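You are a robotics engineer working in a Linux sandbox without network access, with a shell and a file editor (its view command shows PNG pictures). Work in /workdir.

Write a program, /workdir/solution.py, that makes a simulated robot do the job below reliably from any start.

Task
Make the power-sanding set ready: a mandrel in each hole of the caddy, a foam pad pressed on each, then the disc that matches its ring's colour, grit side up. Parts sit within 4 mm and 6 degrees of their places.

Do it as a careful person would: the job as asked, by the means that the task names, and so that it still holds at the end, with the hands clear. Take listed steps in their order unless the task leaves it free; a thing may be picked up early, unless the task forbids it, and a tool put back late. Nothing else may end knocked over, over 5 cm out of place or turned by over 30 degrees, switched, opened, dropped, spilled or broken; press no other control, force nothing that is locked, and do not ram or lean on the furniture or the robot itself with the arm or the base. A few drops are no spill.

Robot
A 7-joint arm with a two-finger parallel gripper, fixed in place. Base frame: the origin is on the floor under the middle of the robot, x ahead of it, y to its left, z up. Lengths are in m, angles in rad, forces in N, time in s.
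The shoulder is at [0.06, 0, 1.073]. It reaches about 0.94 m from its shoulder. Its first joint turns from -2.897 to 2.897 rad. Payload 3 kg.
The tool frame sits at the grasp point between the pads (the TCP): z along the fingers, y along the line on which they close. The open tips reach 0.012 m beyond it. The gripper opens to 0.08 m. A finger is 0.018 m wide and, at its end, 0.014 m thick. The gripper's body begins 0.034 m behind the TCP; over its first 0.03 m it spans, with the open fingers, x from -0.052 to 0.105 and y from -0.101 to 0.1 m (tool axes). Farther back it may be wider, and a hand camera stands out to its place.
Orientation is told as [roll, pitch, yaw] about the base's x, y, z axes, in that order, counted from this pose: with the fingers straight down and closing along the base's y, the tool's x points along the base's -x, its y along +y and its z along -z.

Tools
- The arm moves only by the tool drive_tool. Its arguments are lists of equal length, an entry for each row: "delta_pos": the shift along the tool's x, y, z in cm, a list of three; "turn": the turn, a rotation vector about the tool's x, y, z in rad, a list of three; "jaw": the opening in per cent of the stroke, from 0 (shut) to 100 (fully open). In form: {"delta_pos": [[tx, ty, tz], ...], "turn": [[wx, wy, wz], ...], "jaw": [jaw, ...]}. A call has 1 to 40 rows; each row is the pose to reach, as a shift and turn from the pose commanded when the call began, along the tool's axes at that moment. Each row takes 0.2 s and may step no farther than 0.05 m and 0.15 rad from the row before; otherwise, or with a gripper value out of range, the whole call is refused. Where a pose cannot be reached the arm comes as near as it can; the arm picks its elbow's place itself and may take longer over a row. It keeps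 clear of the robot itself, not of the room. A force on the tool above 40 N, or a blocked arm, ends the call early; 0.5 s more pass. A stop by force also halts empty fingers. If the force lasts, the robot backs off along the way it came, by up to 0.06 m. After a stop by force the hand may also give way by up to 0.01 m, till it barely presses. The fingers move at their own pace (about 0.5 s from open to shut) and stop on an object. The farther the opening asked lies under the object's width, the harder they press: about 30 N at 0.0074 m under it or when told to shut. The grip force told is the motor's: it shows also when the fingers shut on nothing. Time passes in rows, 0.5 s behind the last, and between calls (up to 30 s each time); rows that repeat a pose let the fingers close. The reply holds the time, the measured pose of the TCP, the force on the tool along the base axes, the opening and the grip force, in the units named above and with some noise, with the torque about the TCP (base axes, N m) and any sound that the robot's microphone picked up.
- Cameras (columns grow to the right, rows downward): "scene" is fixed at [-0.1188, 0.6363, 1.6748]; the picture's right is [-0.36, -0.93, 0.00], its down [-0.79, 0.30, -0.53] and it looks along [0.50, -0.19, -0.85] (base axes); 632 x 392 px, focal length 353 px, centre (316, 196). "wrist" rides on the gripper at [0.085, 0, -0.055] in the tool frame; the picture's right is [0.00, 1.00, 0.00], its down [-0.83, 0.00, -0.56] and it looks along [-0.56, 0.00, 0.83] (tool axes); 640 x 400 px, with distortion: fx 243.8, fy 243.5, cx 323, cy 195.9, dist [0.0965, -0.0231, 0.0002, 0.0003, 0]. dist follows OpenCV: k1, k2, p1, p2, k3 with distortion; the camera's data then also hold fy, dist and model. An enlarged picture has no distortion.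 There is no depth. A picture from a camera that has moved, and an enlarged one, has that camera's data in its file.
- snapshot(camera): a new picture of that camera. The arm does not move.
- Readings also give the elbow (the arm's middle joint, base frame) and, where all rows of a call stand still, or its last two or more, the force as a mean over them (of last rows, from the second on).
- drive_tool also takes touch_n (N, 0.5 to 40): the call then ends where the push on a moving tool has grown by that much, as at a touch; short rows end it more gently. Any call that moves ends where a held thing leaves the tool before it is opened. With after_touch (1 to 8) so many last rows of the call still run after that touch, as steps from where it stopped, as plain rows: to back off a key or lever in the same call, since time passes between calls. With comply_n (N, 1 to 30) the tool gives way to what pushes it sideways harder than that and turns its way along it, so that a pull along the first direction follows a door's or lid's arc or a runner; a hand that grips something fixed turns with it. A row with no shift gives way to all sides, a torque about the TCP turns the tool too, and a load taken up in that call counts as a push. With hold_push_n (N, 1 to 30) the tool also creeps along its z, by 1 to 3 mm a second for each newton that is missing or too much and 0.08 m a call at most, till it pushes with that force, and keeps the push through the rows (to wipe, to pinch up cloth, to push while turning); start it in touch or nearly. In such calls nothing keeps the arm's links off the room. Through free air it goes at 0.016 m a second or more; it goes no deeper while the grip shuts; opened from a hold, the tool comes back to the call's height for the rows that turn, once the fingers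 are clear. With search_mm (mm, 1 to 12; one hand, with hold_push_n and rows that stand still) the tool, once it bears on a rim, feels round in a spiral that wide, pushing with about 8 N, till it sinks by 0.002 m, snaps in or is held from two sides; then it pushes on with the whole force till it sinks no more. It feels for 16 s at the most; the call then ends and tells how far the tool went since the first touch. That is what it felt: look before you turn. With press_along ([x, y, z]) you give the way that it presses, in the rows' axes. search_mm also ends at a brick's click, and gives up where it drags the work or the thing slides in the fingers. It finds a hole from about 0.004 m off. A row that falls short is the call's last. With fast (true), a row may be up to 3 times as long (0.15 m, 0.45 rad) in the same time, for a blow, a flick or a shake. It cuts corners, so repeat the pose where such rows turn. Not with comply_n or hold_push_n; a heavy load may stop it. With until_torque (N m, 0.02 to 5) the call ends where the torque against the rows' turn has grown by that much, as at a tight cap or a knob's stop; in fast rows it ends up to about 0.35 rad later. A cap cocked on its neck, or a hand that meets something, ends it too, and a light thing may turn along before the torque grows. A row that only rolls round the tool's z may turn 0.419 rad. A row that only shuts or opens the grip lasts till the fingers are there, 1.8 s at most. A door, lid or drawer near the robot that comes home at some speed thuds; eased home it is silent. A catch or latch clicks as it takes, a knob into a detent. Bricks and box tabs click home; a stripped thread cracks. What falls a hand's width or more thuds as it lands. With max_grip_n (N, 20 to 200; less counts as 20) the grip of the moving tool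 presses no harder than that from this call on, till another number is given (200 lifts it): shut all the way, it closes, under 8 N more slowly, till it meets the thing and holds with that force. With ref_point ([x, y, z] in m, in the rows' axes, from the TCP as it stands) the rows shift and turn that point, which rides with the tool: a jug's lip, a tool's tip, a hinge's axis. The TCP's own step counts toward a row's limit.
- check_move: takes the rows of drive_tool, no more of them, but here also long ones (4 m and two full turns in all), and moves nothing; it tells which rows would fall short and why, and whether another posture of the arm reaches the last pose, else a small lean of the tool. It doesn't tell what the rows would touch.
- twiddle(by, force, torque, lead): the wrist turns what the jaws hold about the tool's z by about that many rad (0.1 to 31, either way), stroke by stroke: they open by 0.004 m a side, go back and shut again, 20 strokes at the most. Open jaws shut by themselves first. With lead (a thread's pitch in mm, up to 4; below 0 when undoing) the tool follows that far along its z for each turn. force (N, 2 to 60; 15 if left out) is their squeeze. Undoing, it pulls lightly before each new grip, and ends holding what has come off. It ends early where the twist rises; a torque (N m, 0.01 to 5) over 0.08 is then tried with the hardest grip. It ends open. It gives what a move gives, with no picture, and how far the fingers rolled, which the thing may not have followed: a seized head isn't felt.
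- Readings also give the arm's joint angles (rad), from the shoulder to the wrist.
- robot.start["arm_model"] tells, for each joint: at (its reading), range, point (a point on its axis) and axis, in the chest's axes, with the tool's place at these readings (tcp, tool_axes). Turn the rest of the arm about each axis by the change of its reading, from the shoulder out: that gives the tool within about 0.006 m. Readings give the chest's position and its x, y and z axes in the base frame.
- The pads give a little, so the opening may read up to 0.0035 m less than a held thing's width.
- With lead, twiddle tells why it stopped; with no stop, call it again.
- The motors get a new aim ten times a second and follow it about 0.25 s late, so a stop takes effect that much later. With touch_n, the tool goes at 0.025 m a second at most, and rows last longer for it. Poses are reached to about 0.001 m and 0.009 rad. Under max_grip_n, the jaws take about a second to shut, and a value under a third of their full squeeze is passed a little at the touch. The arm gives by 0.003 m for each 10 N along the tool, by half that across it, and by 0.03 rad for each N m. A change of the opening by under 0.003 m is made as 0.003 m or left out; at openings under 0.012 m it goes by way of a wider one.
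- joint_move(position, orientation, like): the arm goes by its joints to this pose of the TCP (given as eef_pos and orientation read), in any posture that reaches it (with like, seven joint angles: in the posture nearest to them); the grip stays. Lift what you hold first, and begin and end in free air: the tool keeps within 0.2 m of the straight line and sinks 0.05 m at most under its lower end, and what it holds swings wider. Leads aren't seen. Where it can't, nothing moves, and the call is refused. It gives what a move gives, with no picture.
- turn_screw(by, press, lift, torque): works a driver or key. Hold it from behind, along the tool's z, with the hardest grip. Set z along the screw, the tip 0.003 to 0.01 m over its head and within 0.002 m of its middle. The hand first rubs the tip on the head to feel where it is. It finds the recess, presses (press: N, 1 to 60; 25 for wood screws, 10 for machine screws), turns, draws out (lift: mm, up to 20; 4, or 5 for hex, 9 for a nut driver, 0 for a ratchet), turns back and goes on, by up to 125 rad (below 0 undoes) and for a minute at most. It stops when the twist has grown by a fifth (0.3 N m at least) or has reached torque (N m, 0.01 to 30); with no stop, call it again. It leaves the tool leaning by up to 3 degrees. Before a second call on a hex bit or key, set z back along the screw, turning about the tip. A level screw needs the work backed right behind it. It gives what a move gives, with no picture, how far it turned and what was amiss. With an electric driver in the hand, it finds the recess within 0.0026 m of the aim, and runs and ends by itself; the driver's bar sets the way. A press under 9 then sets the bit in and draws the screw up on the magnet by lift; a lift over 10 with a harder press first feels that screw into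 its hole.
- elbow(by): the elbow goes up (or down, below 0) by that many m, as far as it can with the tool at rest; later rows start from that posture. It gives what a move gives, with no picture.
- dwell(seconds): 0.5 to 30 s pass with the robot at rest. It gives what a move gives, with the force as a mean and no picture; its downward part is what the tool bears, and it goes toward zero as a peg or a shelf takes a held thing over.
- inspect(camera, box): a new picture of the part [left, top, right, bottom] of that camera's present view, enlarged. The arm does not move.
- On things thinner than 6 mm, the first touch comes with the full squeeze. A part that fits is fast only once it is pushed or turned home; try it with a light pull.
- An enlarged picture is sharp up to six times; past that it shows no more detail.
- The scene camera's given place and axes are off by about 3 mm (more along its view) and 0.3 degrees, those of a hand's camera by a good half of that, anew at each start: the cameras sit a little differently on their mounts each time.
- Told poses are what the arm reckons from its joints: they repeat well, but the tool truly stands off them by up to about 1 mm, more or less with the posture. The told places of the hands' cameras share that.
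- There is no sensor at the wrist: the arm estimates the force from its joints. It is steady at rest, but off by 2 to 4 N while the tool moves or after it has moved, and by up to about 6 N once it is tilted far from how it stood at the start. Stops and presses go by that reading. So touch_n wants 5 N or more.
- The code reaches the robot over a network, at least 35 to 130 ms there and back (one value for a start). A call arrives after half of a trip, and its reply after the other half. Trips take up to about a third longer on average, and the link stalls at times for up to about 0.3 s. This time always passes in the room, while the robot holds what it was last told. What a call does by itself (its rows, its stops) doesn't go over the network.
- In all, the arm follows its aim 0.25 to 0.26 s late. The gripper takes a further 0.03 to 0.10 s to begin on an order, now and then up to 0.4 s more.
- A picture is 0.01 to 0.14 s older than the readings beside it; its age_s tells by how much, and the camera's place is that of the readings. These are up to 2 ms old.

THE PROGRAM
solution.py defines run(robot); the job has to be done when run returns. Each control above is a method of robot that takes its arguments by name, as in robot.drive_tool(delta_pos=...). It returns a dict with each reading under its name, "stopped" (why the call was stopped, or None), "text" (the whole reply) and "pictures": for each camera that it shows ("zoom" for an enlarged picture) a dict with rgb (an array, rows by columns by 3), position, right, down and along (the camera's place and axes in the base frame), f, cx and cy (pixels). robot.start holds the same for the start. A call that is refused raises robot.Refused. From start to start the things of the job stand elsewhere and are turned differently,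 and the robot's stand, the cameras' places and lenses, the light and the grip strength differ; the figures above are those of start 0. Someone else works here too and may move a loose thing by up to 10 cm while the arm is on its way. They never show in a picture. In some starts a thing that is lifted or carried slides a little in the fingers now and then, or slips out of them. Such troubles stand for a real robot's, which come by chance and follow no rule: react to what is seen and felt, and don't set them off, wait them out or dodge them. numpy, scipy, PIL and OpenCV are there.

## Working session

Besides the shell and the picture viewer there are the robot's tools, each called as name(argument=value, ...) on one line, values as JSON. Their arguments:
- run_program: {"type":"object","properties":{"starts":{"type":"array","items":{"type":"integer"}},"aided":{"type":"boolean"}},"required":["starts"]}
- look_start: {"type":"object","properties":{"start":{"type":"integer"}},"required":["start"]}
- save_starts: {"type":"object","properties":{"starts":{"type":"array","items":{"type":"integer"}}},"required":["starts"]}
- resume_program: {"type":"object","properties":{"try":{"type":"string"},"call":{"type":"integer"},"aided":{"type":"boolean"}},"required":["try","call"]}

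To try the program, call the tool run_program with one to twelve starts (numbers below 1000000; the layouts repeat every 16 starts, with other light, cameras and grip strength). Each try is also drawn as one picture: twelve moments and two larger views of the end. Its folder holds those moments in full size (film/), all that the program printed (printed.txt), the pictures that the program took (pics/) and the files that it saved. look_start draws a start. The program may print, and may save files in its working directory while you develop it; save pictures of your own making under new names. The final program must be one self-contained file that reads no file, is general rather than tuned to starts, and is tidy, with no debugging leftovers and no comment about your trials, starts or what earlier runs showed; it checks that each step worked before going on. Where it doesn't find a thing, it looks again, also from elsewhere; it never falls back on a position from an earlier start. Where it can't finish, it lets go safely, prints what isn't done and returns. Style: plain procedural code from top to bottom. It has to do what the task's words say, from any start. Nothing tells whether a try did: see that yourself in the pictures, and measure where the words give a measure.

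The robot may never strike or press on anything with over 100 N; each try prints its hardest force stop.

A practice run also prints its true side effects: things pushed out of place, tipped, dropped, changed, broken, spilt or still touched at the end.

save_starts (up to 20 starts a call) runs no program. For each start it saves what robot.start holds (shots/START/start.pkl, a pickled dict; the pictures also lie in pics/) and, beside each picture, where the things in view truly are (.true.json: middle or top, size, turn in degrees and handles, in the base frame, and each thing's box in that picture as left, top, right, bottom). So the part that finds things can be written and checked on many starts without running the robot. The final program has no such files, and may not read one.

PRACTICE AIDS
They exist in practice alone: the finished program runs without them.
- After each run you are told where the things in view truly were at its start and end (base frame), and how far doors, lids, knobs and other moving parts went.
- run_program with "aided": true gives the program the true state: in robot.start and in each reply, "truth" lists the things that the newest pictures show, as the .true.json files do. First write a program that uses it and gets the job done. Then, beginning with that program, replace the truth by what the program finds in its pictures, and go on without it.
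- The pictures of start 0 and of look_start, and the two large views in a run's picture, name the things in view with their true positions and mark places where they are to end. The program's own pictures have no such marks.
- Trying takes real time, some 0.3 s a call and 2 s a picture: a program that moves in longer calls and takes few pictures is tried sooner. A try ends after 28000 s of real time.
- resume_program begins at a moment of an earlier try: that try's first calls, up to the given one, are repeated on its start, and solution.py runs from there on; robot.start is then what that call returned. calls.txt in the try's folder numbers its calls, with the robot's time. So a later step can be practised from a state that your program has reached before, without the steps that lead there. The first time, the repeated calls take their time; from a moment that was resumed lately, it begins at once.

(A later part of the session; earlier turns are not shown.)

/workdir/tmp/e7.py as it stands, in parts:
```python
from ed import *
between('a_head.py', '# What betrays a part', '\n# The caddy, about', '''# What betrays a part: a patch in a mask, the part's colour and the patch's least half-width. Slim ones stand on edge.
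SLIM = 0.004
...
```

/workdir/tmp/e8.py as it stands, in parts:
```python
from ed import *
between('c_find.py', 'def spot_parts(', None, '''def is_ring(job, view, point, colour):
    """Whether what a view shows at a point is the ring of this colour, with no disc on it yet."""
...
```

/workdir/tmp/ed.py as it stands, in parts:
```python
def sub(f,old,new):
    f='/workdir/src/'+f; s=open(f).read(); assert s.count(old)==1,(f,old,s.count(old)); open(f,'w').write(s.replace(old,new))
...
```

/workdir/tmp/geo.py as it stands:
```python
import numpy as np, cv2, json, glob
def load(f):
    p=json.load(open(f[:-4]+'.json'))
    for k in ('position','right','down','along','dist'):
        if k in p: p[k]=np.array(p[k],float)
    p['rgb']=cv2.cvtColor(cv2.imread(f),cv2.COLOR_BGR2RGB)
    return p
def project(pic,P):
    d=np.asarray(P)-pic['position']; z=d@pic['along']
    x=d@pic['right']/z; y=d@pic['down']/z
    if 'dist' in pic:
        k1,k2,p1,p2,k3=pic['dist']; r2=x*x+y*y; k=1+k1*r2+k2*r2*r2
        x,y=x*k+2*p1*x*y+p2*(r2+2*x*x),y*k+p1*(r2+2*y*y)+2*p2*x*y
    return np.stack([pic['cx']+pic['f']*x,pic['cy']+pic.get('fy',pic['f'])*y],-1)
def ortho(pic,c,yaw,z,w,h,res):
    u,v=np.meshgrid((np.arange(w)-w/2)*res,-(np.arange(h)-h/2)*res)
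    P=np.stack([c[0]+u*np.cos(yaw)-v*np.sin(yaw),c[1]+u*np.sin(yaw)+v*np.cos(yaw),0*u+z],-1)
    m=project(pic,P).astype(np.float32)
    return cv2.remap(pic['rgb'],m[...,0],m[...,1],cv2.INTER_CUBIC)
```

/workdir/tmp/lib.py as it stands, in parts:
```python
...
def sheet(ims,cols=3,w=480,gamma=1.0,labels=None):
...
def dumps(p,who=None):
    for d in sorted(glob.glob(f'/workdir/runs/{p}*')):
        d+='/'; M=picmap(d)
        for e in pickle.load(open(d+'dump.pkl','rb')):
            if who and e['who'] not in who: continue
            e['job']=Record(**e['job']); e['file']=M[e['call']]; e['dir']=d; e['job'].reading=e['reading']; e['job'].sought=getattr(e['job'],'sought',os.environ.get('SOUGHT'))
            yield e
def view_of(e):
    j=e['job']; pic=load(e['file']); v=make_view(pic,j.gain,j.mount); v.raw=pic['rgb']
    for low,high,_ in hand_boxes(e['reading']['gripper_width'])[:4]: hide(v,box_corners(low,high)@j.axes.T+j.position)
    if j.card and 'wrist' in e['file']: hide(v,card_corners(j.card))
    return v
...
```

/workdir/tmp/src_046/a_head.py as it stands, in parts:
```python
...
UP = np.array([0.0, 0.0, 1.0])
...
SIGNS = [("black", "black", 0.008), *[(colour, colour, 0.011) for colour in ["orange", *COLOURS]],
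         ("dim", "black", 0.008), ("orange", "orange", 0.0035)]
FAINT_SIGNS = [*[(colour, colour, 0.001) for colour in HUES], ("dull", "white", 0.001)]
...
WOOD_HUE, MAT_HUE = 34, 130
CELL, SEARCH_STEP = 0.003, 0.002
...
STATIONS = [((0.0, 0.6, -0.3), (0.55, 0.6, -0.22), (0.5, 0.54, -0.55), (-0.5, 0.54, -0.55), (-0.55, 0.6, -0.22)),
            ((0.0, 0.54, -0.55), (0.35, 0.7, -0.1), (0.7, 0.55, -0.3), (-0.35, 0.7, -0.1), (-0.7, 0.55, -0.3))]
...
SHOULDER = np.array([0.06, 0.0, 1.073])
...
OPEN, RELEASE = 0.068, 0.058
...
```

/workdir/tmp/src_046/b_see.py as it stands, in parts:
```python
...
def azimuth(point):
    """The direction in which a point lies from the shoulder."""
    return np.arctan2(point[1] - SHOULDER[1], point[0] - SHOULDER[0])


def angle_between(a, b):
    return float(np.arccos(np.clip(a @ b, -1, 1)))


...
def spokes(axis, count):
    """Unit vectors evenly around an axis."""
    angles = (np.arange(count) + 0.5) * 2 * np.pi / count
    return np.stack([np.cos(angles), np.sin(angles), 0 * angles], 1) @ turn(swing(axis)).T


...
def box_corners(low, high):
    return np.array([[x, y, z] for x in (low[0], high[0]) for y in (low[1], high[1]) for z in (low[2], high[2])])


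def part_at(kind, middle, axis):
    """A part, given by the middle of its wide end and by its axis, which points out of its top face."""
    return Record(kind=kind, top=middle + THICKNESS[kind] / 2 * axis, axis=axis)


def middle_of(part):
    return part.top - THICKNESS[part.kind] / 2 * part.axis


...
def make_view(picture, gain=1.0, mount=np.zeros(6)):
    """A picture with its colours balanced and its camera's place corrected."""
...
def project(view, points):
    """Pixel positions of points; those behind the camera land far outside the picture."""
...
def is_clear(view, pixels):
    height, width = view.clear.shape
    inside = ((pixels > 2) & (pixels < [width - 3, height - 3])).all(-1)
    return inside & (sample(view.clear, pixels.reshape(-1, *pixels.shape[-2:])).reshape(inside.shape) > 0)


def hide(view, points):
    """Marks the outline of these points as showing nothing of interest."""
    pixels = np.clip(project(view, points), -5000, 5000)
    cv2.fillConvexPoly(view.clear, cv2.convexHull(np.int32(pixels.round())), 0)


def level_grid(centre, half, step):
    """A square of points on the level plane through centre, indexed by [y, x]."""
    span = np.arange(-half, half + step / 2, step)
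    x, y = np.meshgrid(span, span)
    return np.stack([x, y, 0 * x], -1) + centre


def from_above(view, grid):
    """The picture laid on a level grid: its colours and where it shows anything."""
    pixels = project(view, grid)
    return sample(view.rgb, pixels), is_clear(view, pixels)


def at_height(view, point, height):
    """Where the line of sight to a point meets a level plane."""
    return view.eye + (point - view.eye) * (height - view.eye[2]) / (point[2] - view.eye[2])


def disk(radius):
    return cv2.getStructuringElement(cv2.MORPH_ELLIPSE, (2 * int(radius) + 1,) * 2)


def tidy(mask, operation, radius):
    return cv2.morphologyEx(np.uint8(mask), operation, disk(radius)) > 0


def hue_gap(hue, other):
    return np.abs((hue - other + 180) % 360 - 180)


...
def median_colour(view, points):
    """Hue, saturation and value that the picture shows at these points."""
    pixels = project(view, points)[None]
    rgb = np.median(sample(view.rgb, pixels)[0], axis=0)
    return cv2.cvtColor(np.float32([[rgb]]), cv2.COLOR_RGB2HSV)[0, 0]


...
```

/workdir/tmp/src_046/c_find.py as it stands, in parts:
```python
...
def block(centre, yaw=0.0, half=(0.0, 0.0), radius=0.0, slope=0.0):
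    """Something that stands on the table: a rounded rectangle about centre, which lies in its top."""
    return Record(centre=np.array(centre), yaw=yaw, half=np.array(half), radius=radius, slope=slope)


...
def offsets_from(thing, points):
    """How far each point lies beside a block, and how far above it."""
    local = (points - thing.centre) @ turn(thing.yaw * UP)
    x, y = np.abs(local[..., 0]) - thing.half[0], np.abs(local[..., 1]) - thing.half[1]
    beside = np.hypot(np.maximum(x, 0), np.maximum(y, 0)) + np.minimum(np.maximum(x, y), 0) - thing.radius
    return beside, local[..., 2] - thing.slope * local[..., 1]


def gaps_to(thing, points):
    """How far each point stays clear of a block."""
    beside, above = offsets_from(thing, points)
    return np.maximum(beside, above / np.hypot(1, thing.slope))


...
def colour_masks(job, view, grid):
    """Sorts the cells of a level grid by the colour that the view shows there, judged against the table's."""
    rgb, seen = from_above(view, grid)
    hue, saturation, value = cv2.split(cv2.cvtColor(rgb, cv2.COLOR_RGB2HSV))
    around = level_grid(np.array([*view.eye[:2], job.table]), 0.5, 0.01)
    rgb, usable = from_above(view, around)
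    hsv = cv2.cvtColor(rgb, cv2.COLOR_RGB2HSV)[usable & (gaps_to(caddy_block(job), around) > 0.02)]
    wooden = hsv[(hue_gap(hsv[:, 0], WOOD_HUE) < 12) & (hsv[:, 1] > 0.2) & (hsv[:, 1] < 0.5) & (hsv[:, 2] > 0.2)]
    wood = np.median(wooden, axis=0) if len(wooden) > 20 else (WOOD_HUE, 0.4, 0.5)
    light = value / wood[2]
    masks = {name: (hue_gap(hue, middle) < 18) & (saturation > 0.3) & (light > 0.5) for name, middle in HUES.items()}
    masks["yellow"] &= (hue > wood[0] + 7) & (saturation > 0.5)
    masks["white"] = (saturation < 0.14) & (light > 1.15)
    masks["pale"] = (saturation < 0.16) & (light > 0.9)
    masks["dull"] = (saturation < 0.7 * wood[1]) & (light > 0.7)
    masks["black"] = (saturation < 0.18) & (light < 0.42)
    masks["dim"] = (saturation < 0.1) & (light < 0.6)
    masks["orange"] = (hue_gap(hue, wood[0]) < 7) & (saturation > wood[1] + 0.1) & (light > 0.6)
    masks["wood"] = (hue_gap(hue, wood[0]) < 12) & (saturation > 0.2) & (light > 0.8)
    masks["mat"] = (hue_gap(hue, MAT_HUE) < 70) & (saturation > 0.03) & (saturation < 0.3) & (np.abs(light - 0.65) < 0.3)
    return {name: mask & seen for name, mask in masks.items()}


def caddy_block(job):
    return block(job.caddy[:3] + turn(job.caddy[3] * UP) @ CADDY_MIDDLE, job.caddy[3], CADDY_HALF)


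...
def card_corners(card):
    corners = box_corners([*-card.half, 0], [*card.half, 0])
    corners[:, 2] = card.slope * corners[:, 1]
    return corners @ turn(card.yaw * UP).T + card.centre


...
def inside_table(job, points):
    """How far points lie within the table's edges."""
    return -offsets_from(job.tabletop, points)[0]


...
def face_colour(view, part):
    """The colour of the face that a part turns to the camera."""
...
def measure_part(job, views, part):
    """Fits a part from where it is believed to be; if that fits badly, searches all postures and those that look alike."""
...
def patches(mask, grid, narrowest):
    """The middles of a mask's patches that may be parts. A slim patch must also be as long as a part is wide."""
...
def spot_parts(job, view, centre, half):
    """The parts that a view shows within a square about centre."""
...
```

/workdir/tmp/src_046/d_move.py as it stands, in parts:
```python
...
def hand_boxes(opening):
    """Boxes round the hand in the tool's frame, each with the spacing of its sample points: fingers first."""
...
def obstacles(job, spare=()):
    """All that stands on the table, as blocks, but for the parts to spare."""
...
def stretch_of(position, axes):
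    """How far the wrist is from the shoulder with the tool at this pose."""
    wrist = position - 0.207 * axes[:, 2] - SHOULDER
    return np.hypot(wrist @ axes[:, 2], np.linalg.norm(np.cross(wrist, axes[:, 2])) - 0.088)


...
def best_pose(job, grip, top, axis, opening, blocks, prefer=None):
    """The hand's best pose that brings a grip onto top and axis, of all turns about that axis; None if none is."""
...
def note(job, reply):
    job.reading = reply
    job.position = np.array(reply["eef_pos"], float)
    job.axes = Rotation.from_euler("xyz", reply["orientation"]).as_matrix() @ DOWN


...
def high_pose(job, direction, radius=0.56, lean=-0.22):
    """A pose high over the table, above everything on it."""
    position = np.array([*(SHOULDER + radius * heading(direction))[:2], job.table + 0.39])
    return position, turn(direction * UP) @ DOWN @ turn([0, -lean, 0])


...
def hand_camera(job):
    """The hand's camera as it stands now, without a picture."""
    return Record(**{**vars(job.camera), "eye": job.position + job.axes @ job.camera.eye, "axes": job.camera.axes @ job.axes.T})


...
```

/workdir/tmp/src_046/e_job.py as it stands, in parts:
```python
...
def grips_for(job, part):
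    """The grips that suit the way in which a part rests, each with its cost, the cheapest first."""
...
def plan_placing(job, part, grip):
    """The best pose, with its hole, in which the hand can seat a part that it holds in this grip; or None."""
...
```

```bash
cd /workdir/tmp && cat > t28.py <<'EOF'
from lib import *
E={e['call']:e for e in dumps('046_start317')}
for n in (239,249,262):
    e=E[n]; j=e['job']; v=view_of(e); c=np.array([.4136,.7914,.7867])
    grid=level_grid(np.array([*c[:2],j.table+.025]),.18,SEARCH_STEP); M=colour_masks(j,v,grid)
    for sign in ('black','dim'):
      for pt in patches(M[sign],grid,.006):
        q=part_at('mandrel',at_height(v,pt,j.table+.047),UP); q.colour='black'; f=measure_part(j,[v],q)
        print(n,sign,pt,'in',inside_table(j,pt),f.share,middle_of(f),f.axis,face_colour(v,f),inside_table(j,at_height(v,middle_of(f),j.table)))
    print([(p.colour,middle_of(p),p.share) for p in spot_parts(j,v,c,.18)])
print([(p.colour,middle_of(p),p.share) for p in E[240]['job'].loose if p.kind=='mandrel'], vars(j.tabletop))
j=E[224]['job']; part=[p for p in j.loose if p.kind=='mandrel'][0]; part.top=np.array([.4136,.7916,.7865]); part.axis=UP
for g in grips_for(j,part):
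    p=best_pose(j,g,part.top,part.axis,OPEN,obstacles(j,[part]))
    if p: pl=plan_placing(j,part,g); print(np.round(g.top*1e3,1),round(np.degrees(np.arctan2(-g.axis[0],-g.axis[2]))),'grip %.2f pose %.2f gap %.1f stretch %.3f'%(g.cost,p.cost,p.gap*1e3,stretch_of(p.position,p.axes)),pl and round(pl.cost,2))
EOF
python3 t28.py
```

```text
239 black [0.32 0.77 0.76] in 0.33123679588206684 0.46373132138339357 [0.31 0.77 0.79] [-0.68  0.67  0.3 ] black 0.3093241754228971
239 dim [0.23 0.61 0.76] in 0.16951248937140545 0.5751501370402653 [0.25 0.67 0.8 ] [ 0.45  0.45 -0.77] mat 0.15216680011361833
239 dim [0.34 0.63 0.76] in 0.26249754212241205 0.3752174262068606 [0.36 0.62 0.79] [ 0.64 -0.64  0.44] mat 0.21266082163613978
239 dim [0.3  0.68 0.76] in 0.2614269140321903 0.44680296781144946 [0.33 0.67 0.79] [-0.51 -0.51  0.69] mat 0.23002802630701177
239 dim [0.39 0.7  0.76] in 0.3389597337226364 0.26642774263103547 [0.39 0.71 0.78] [-0.03 -0.05  1.  ] mat 0.3260403833410348
[]
249 dim [0.36 0.61 0.76] in 0.25950936343931447 0.4841369532705757 [0.39 0.6  0.77] [ 0.55 -0.55 -0.63] mat 0.28766411118392743
[]
[]
[('black', array([0.41, 0.79, 0.78]), np.float64(0.8909644562250741))] {'centre': array([0.6 , 0.56, 0.74]), 'yaw': np.float64(2.361844186707866), 'half': array([0.68, 0.39]), 'radius': 0.0, 'slope': 0.0}
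[ 2.1  0.  -1.3] -26 grip 0.31 pose 1.07 gap 6.3 stretch 0.714 1.15
[ 2.6  0.  -1. ] -33 grip 0.50 pose 0.41 gap 6.2 stretch 0.703 1.79
[ 3.   0.  -0.7] -39 grip 0.69 pose 0.34 gap 7.8 stretch 0.706 2.12
[0.5 0.  7. ] -26 grip 0.81 pose 0.54 gap 6.6 stretch 0.708 0.19
[-0.5  0.   7. ] 26 grip 0.81 pose 3.34 gap -0.6 stretch 0.711 0.17
[ 3.4  0.  -0.4] -45 grip 0.93 pose 0.33 gap 8.4 stretch 0.700 2.49
[0.2 0.  7.7] -33 grip 1.00 pose 0.28 gap 8.0 stretch 0.703 0.64
[-0.1  0.   8.1] -39 grip 1.19 pose 0.16 gap 12.4 stretch 0.701 0.78
[3.8 0.  0. ] -52 grip 1.24 pose 0.63 gap 7.0 stretch 0.696 2.81
[-0.4  0.   8.4] -45 grip 1.43 pose 0.11 gap 14.0 stretch 0.695 1.06
[-0.8  0.   8.6] -52 grip 1.74 pose 0.26 gap 7.7 stretch 0.700 1.9
```

```bash
cd /workdir/tmp && cat > t29.py <<'EOF'
import glob,re,collections
C=collections.Counter()
for d in sorted(glob.glob('/workdir/runs/0[234]*')):
    try: L=open(d+'/log.txt').read().split('\n')
    except: continue
    if int(d.split('/')[-1][:3])<27: continue
    for i,l in enumerate(L):
        if 'reach_for   True' in l:
            pg=[x for x in L[:i] if 'plan_grasp' in x]
            if not pg or 'mandrel' not in pg[-1]: continue
            tilt=float(re.search(r'tilt ([\d.]+)',pg[-1]).group(1))
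            if tilt>20: continue
            z=float(re.search(r'at \[.*?, .*?, (.*?)\]',pg[-1]).group(1)); lean=int(re.search(r'lean (-?\d+)',pg[-1]).group(1))
            nxt=L[i+1:i+4]; m=[x for x in nxt if 'measure_held' in x]
            if 'STOP' in nxt[0] and 'INJ' not in nxt[0]: print(d[-13:],z,lean,nxt[0][-110:], m[0][:80] if m else '')
            if m:
                tz=float(re.search(r'top \[.*?, .*?, (.*?)\]',m[0]).group(1)); C['flat' if tz>4 else 'deep', 'tip' if z<790 else 'rack']+=1
print(C)
EOF
python3 t29.py; cat > t30.py <<'EOF'
from lib import *
E={e['call']:e for e in dumps('046_start317')}
ims=[]
for n in (239,249,262):
    e=E[n]; j=e['job']; v=view_of(e); c=np.array([.4136,.7914,.7867])
    grid=level_grid(np.array([*c[:2],j.table+.025]),.12,SEARCH_STEP); M=colour_masks(j,v,grid); rgb,seen=from_above(v,grid)
    ims+=[np.uint8(np.clip(rgb*(.6+.4*seen[...,None]),0,1)*255),np.uint8(np.dstack([M['black'],M['dim'],seen]))*255]
    hsv=cv2.cvtColor(rgb,cv2.COLOR_RGB2HSV); k=(hsv[...,2]<.2)&seen
    print(n,k.sum(),np.percentile(hsv[k],[10,50,90],axis=0) if k.any() else '',j.gain)
sheet(ims,6,260,.7)
EOF
python3 t30.py
```

```text
/027_start113 785.5 0 5: the held thing left the tool; the commanded pose is now the measured one {} [0.3383, 0.6531, 0.8429] 0.0324 [128] measure_held   False MULTI share 0.32 top [0.0, 0.0, -1.8] axis [-0.0, 0.0
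/046_start317 786.5 -26 3: the held thing left the tool; the commanded pose is now the measured one {} [0.4122, 0.7895, 0.7934] 0.0316 
Counter({('deep', 'tip'): 142, ('deep', 'rack'): 115, ('flat', 'tip'): 5, ('flat', 'rack'): 1})
239 1121 [[29.25  0.09  0.08]
 [37.33  0.25  0.18]
 [79.58  0.62  0.2 ]] [0.94 0.99 1.08]
249 434 [[17.    0.11  0.13]
 [27.06  0.25  0.15]
 [33.34  0.49  0.19]] [0.94 0.99 1.08]
262 98 [[21.3   0.09  0.15]
 [30.07  0.3   0.18]
 [33.41  0.48  0.2 ]] [0.94 0.99 1.08]
```

View /workdir/tmp/a.png

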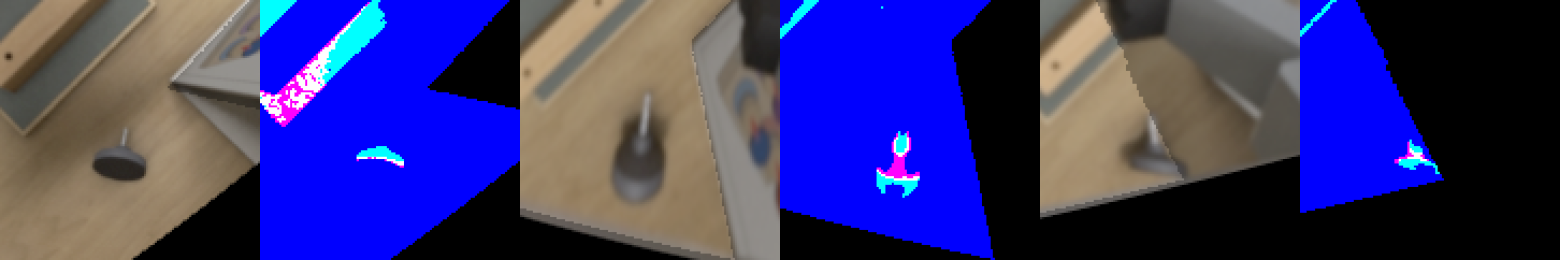

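```bash
cd /workdir/tmp && cat > t31.py <<'EOF'
from lib import *
from multiprocessing import Pool
cv2.setNumThreads(1)
# collect wrist snapshots that show a tipped mandrel (by truth)
def one(d):
    out=[]
    try: E=[e for e in dumps(os.path.basename(d),['fit_one','look_round','overview']) if e['dir']==d+'/' and 'wrist' in e['file']]
    except Exception as x: return []
    for e in E:
        j=e['job']
        if j.caddy is None or not getattr(j,'rings',None) or all(j.stacks): continue
        T=[t for t in e['truth'] if t['name']=='sanding mandrel' and 40<t['tilt']<140]
        if not T: continue
        try: v=view_of(e)
        except Exception: continue
        for t in T:
            p=np.array(t['centre'])
            if is_clear(v,project(v,p+.03*spokes(UP,8))[None]).all(): out.append((e,p))
    return out
D=[d for d in sorted(glob.glob('/workdir/runs/0[2-4]*')) if int(os.path.basename(d)[:3])>=28 and os.path.exists(d+'/dump.pkl')]
R=[x for r in Pool(2).map(one,D) for x in r]
E={e['call']:e for e in dumps('046_start317',['fit_one','look_round','overview'])}
R+=[(E[n],np.array([.41,.825,.757])) for n in (239,249)]
pickle.dump(R,open('tipped.pkl','wb')); print(len(R), sorted({e['dir'][-14:] for e,p in R}))
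EOF
python3 t31.py
```

```text
93 ['/030_start120/', '/035_start216/', '/035_start217/', '/045_start213/', '/046_start317/', '/046_start318/', '/046_start324/', 'ns/030_start8/', 'ns/034_start3/', 'ns/034_start6/', 'ns/034_start9/']
```

```bash
cd /workdir/tmp && cat > t32.py <<'EOF'
from lib import *
from multiprocessing import Pool
cv2.setNumThreads(1)
R=pickle.load(open('tipped.pkl','rb'))
def one(k):
    e,p=R[k]; j=e['job']; v=view_of(e); j.sought=None
    if not hasattr(j,'tabletop') or j.tabletop is None: j.tabletop=block([.5,.3,j.table],0,[1,1])
    F=[q for q in spot_parts(j,v,at_height(v,p,j.table+.025),.06) if q.kind=='mandrel' and np.linalg.norm(middle_of(q)-p)<.04]
    q=part_at('mandrel',p,UP); q.colour='black'; f=measure_part(j,[v],q) if not F else F[0]
    c=np.int32(project(v,p)); r=int(.05*v.focal[0]/((p-v.eye)@v.axes[2])); im=cv2.copyMakeBorder(v.raw,r,r,r,r,0)
    im=cv2.resize(im[c[1]:c[1]+2*r,c[0]:c[0]+2*r],(130,130),interpolation=cv2.INTER_CUBIC)
    hsv=median_colour(v,middle_of(f)+.016*spokes(f.axis,24))
    return bool(F),im,'%d %s %d d%.2f s%.2f t%.0f %s %s'%(k,e['dir'][-13:],e['call'],np.linalg.norm(v.eye-p),f.share,np.degrees(angle_between(f.axis,UP)),face_colour(v,f),hsv)
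O=Pool(2).map(one,range(len(R)))
print(sum(o[0] for o in O),'of',len(O))
for o in O:
    if not o[0]: print(o[2])
M=[o for o in O if not o[0]]
sheet([o[1] for o in M],12,130,.7,[o[2].split()[0] for o in M])
EOF
time python3 t32.py
```

```text
53 of 93
1 030_start120/ 30 d0.46 s0.84 t68 black [229.11   0.09   0.28]
2 030_start120/ 33 d0.47 s0.43 t20 black [33.22  0.22  0.27]
4 030_start120/ 42 d0.26 s0.86 t67 black [229.7    0.09   0.26]
5 030_start120/ 80 d0.18 s0.77 t66 black [226.31   0.09   0.21]
11 s/030_start8/ 30 d0.46 s0.88 t68 black [231.83   0.08   0.33]
12 s/030_start8/ 33 d0.47 s0.91 t68 black [226.9    0.06   0.23]
28 s/034_start6/ 420 d0.54 s0.57 t44 black [259.35   0.05   0.16]
29 s/034_start6/ 430 d0.33 s0.59 t58 black [315.04   0.03   0.13]
33 s/034_start6/ 451 d0.46 s0.56 t21 mat [171.2    0.07   0.16]
34 s/034_start6/ 454 d0.48 s0.65 t15 mat [174.1    0.06   0.18]
43 s/034_start6/ 969 d0.53 s0.56 t45 black [257.13   0.04   0.16]
46 s/034_start6/ 992 d0.46 s0.59 t162 black [239.58   0.04   0.19]
47 s/034_start6/ 995 d0.48 s0.62 t0 mat [175.01   0.05   0.17]
50 s/034_start9/ 27 d0.60 s0.85 t68 black [339.67   0.07   0.13]
51 s/034_start9/ 30 d0.48 s0.86 t67 black [289.41   0.04   0.19]
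52 s/034_start9/ 33 d0.51 s0.91 t69 black [272.04   0.05   0.21]
54 s/034_start9/ 74 d0.19 s0.78 t65 black [231.23   0.06   0.22]
55 s/034_start9/ 125 d0.26 s0.94 t59 black [29.9   0.19  0.07]
56 s/034_start9/ 129 d0.26 s0.90 t59 black [31.72  0.12  0.09]
57 s/034_start9/ 132 d0.27 s0.89 t59 black [22.67  0.09  0.1 ]
58 s/034_start9/ 135 d0.30 s0.77 t127 black [30.21  0.23  0.1 ]
59 s/034_start9/ 167 d0.46 s0.75 t60 black [31.    0.22  0.13]
60 s/034_start9/ 200 d0.45 s0.78 t61 black [21.91  0.1   0.1 ]
61 s/034_start9/ 232 d0.29 s0.97 t59 black [21.65  0.18  0.07]
63 s/034_start9/ 267 d0.51 s0.92 t60 black [40.29  0.13  0.09]
67 035_start216/ 30 d0.46 s0.88 t68 black [224.75   0.09   0.25]
68 035_start216/ 33 d0.47 s0.90 t84 black [236.83   0.05   0.17]
70 035_start216/ 79 d0.19 s0.83 t67 black [228.17   0.08   0.21]
72 035_start217/ 30 d0.47 s0.88 t67 black [235.03   0.04   0.21]
73 035_start217/ 33 d0.51 s0.92 t69 black [247.85   0.05   0.21]
75 035_start217/ 74 d0.19 s0.81 t67 black [232.19   0.09   0.27]
78 045_start213/ 53 d0.25 s0.93 t59 black [41.5   0.08  0.1 ]
79 045_start213/ 56 d0.19 s0.92 t59 black [27.28  0.05  0.13]
80 046_start318/ 242 d0.26 s0.94 t58 black [29.36  0.18  0.07]
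81 046_start318/ 245 d0.26 s0.93 t59 black [22.05  0.09  0.1 ]
82 046_start318/ 248 d0.26 s0.93 t60 black [23.92  0.13  0.08]
84 046_start318/ 255 d0.49 s0.97 t59 black [18.18  0.09  0.1 ]
90 046_start324/ 203 d0.21 s0.76 t62 black [23.59  0.24  0.05]
91 046_start317/ 239 d0.22 s0.86 t59 black [31.96  0.27  0.08]
92 046_start317/ 249 d0.50 s0.65 t3 black [22.29  0.16  0.16]
real	1m8.428s
user	2m9.196s
sys	0m0.229s
```

View /workdir/tmp/a.png

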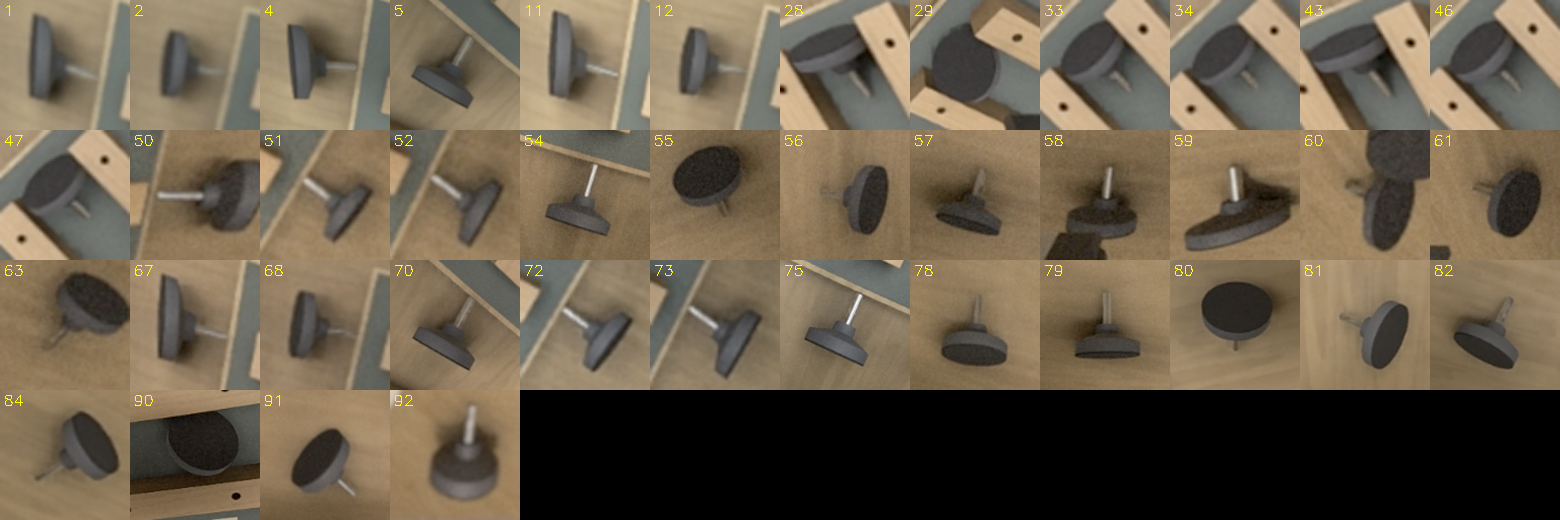

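```bash
cd /workdir/tmp && cat > t33.py <<'EOF'
from lib import *
R=pickle.load(open('tipped.pkl','rb'))
D=[];ims=[]
for k,(e,p) in enumerate(R):
    j=e['job']; v=view_of(e)
    grid=level_grid(at_height(v,p,j.table+.025),.06,SEARCH_STEP); rgb,seen=from_above(v,grid)
    around = level_grid(np.array([*v.eye[:2], j.table]), 0.5, 0.01); r2,us=from_above(v,around)
    hsv = cv2.cvtColor(r2, cv2.COLOR_RGB2HSV)[us & (gaps_to(caddy_block(j), around) > 0.02)]
    wooden = hsv[(hue_gap(hsv[:, 0], WOOD_HUE) < 12) & (hsv[:, 1] > 0.2) & (hsv[:, 1] < 0.5) & (hsv[:, 2] > 0.2)]
    D.append((k,rgb,seen,np.median(wooden,axis=0),e['dir'][-13:]))
pickle.dump(D,open('tipped2.pkl','wb'))
EOF
python3 t33.py; cat > t34.py <<'EOF'
from lib import *
D=pickle.load(open('tipped2.pkl','rb'))
res=[];ims=[]
for k,rgb,seen,wood,d in D:
    hue,sat,val=cv2.split(cv2.cvtColor(rgb,cv2.COLOR_RGB2HSV)); light=val/wood[2]
    mat=(hue_gap(hue, MAT_HUE) < 70) & (sat > 0.03) & (sat < 0.3) & (np.abs(light - 0.65) < 0.3)
    M=dict(black=(sat<.18)&(light<.42),dim=(sat<.1)&(light<.6),
      a=(sat<.75*wood[1])&(light<.42), b=(sat<.75*wood[1])&(light<.8)&~mat, c=(sat<.85*wood[1])&(light<.9)&~mat, d=(sat<.75*wood[1])&(light<.8)&(hue_gap(hue,MAT_HUE)>70))
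    row=[]
    for n,m in M.items():
        m=tidy(m&seen,cv2.MORPH_CLOSE,1); dep=cv2.GaussianBlur(cv2.distanceTransform(np.uint8(m),cv2.DIST_L2,5),(0,0),1.5)*2
        pk=(dep==cv2.dilate(dep,disk(10)))[18:43,18:43]; row.append((dep[18:43,18:43]*pk).max())
    res.append(row)
    if k%3==0: ims+= [np.uint8(np.clip(rgb,0,1)**.7*255),np.uint8(np.dstack([M['a'],M['b'],M['d']]))*255]
res=np.array(res); print(list(M),'wood sat',np.percentile([x[3][1] for x in D],[0,50,100]))
for th in (5,6,7,8): print(th,(res>th).sum(0),'old',(res[:,:2]>th).any(1).sum(),'a+b',(res[:,[2,3]]>th).any(1).sum(),'a+d',(res[:,[2,5]]>th).any(1).sum(),'a+dim+b',(res[:,[1,2,3]]>th).any(1).sum(),'black+b',(res[:,[0,3]]>th).any(1).sum())
sheet([cv2.resize(i,(122,122),interpolation=cv2.INTER_NEAREST) for i in ims],12,122)
EOF
python3 t34.py
```

```text
['black', 'dim', 'a', 'b', 'c', 'd'] wood sat [0.36 0.39 0.43]
5 [70 65 77 90 90 90] old 76 a+b 90 a+d 90 a+dim+b 91 black+b 91
6 [62 58 70 90 89 90] old 70 a+b 90 a+d 90 a+dim+b 91 black+b 91
7 [58 56 67 90 89 90] old 65 a+b 90 a+d 90 a+dim+b 91 black+b 91
8 [55 53 62 89 89 89] old 61 a+b 89 a+d 89 a+dim+b 90 black+b 90
```

View /workdir/tmp/a.png

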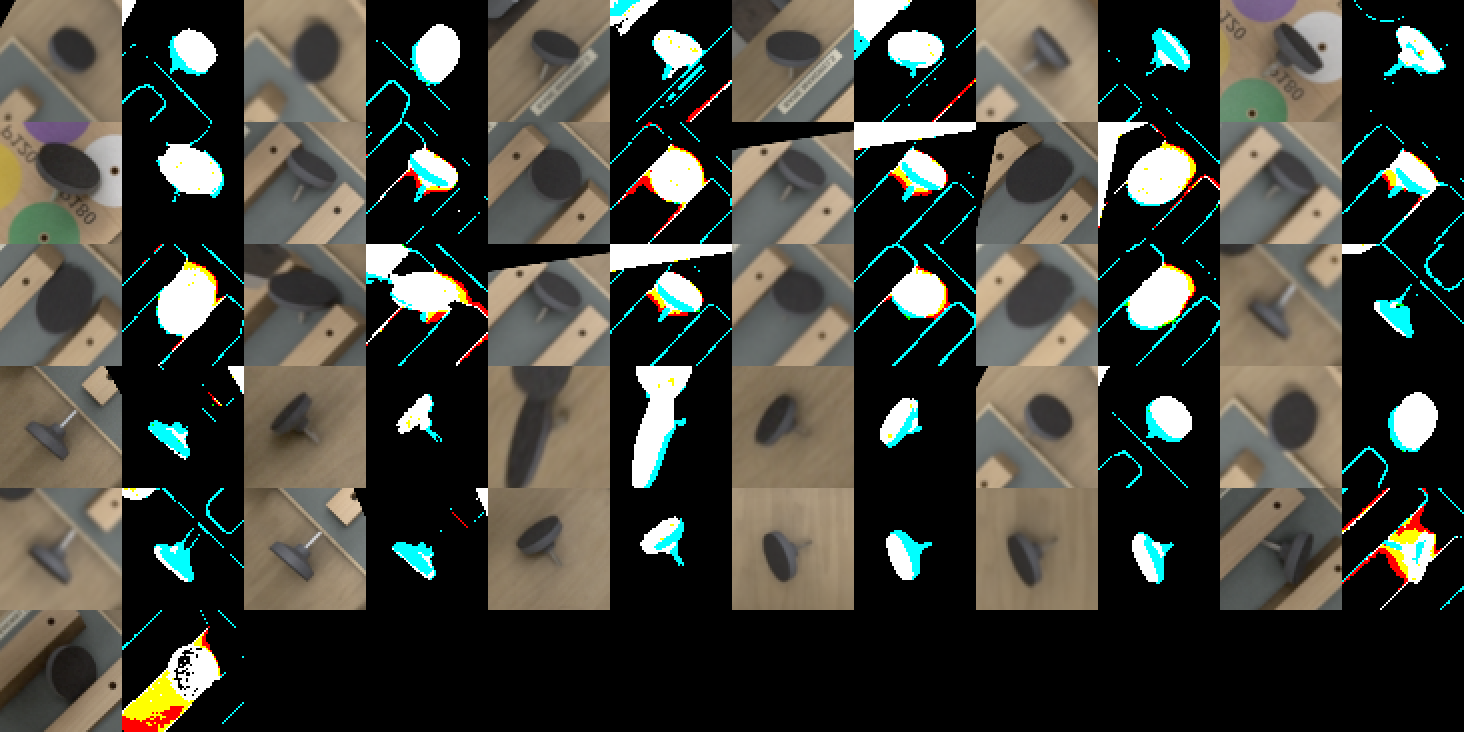

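```bash
cd /workdir/tmp && cat > e9.py <<'EOF'
from ed import *
sub('c_find.py', '''    masks["dim"] = (saturation < 0.1) & (light < 0.6)
''', '''    masks["dim"] = (saturation < 0.75 * wood[1]) & (light < 0.68) & ((hue_gap(hue, MAT_HUE) > 70) | (saturation < 0.03))
''')
sub('a_head.py', '("dim", "black", 0.008)', '("dim", "black", 0.0065)')
EOF
python3 e9.py; python3 t32.py; python3 t22.py 043_start213 "[.2715,.526,.766]" 114 262 black | cut -c1-130
```

```text
84 of 93
2 030_start120/ 33 d0.47 s0.43 t20 black [33.22  0.22  0.27]
28 s/034_start6/ 420 d0.54 s0.57 t44 black [259.35   0.05   0.16]
29 s/034_start6/ 430 d0.33 s0.59 t58 black [315.04   0.03   0.13]
33 s/034_start6/ 451 d0.46 s0.56 t21 mat [171.2    0.07   0.16]
43 s/034_start6/ 969 d0.53 s0.56 t45 black [257.13   0.04   0.16]
46 s/034_start6/ 992 d0.46 s0.59 t162 black [239.58   0.04   0.19]
47 s/034_start6/ 995 d0.48 s0.62 t0 mat [175.01   0.05   0.17]
67 035_start216/ 30 d0.46 s0.88 t68 black [224.75   0.09   0.25]
75 035_start217/ 74 d0.19 s0.81 t67 black [232.19   0.09   0.27]
117 fit_one dist 0.32 depth [2. 6.] [] direct 0.74 raw 0.75 tilt 153 err [ 6.  4. -5.] black [238.25   0.06   0.29]
149 fit_one dist 0.28 depth [3. 8.] [('black', 0.69, 123)] direct 0.71 raw 0.69 tilt 123 err [-1. -1.  0.] black [224.44   0.09   
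181 fit_one dist 0.25 depth [2. 6.] [('black', 0.74, 145)] direct 0.73 raw 0.72 tilt 145 err [ 1. -1. -2.] black [247.     0.07   
213 overview dist 0.53 depth [ 5. 17.] [('black', 0.64, 34)] direct 0.65 raw 0.65 tilt 69 err [ 13. -15.  27.] black [229.1    0.1
216 overview dist 0.44 depth [ 1. 11.] [] direct 0.71 raw 0.70 tilt 28 err [12.  2. 61.] black [305.75   0.04   0.17]
219 overview dist 0.46 depth [ 2. 12.] [('black', 0.73, 145)] direct 0.73 raw 0.73 tilt 145 err [-1. -0.  4.] black [234.56   0.09
238 overview dist 0.52 depth [ 5. 19.] [('black', 0.71, 64)] direct 0.71 raw 0.71 tilt 65 err [ 15. -13.  27.] black [229.42   0.0
241 overview dist 0.43 depth [ 3. 11.] [('black', 0.68, 147)] direct 0.67 raw 0.68 tilt 146 err [-0.  0. -0.] black [236.56   0.09
244 overview dist 0.46 depth [17. 18.] [('black', 0.6, 2)] direct 0.60 raw 0.62 tilt 2 err [ 1.  1. 23.] black [70.51  0.05  0.18]
```

```bash
cd /workdir/tmp && cat > t35.py <<'EOF'
from lib import *
s=pickle.load(open(glob.glob('/workdir/shots/*/start.pkl')[0],'rb'))
k=Record(); note(k,s); cam=make_view(s['pictures']['wrist']); cam.eye,cam.axes=(cam.eye-k.position)@k.axes,cam.axes@k.axes
def cover(j,stations):
    grid=level_grid(np.array([.45,.2,j.table+.03]),.8,.005); n=np.zeros(grid.shape[:2])
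    for d,r,lean in stations:
        j.position,j.axes=high_pose(j,azimuth(j.caddy)+d,r,lean); j.camera=cam; v=hand_camera(j); v.clear=np.ones_like(cam.clear)
        for low,high,_ in hand_boxes(OPEN)[:4]: hide(v,box_corners(low,high)@j.axes.T+j.position)
        if j.card: hide(v,card_corners(j.card))
        m=is_clear(v,project(v,grid))&(np.abs(grid-v.eye)[...,:2].max(-1)<.4)
        n+=tidy(m,cv2.MORPH_ERODE,6)
    return grid,n
ims=[]
for run in ('046_start317','046_start318','046_start322','046_start321'):
    j=[e for e in dumps(run,['fit_one'])][0]['job']
    for st in STATIONS:
        grid,n=cover(j,st); reach=np.linalg.norm((grid-SHOULDER)[...,:2],axis=-1)<.93; tab=inside_table(j,grid)>0
        im=np.zeros(n.shape+(3,),np.uint8); im[...,1]=np.clip(n,0,3)*80; im[(n==0)&reach&tab]=(255,0,0); im[~(reach&tab)]//=3
        for b in [caddy_block(j),*j.trays,*([j.card] if j.card else [])]: im[np.abs(offsets_from(b,grid)[0])<.003]=255
        ims.append(im[::-1,::-1].transpose(1,0,2)[::1].copy())
sheet(ims,4,320)
EOF
python3 t35.py
```

```text
(no output)
```

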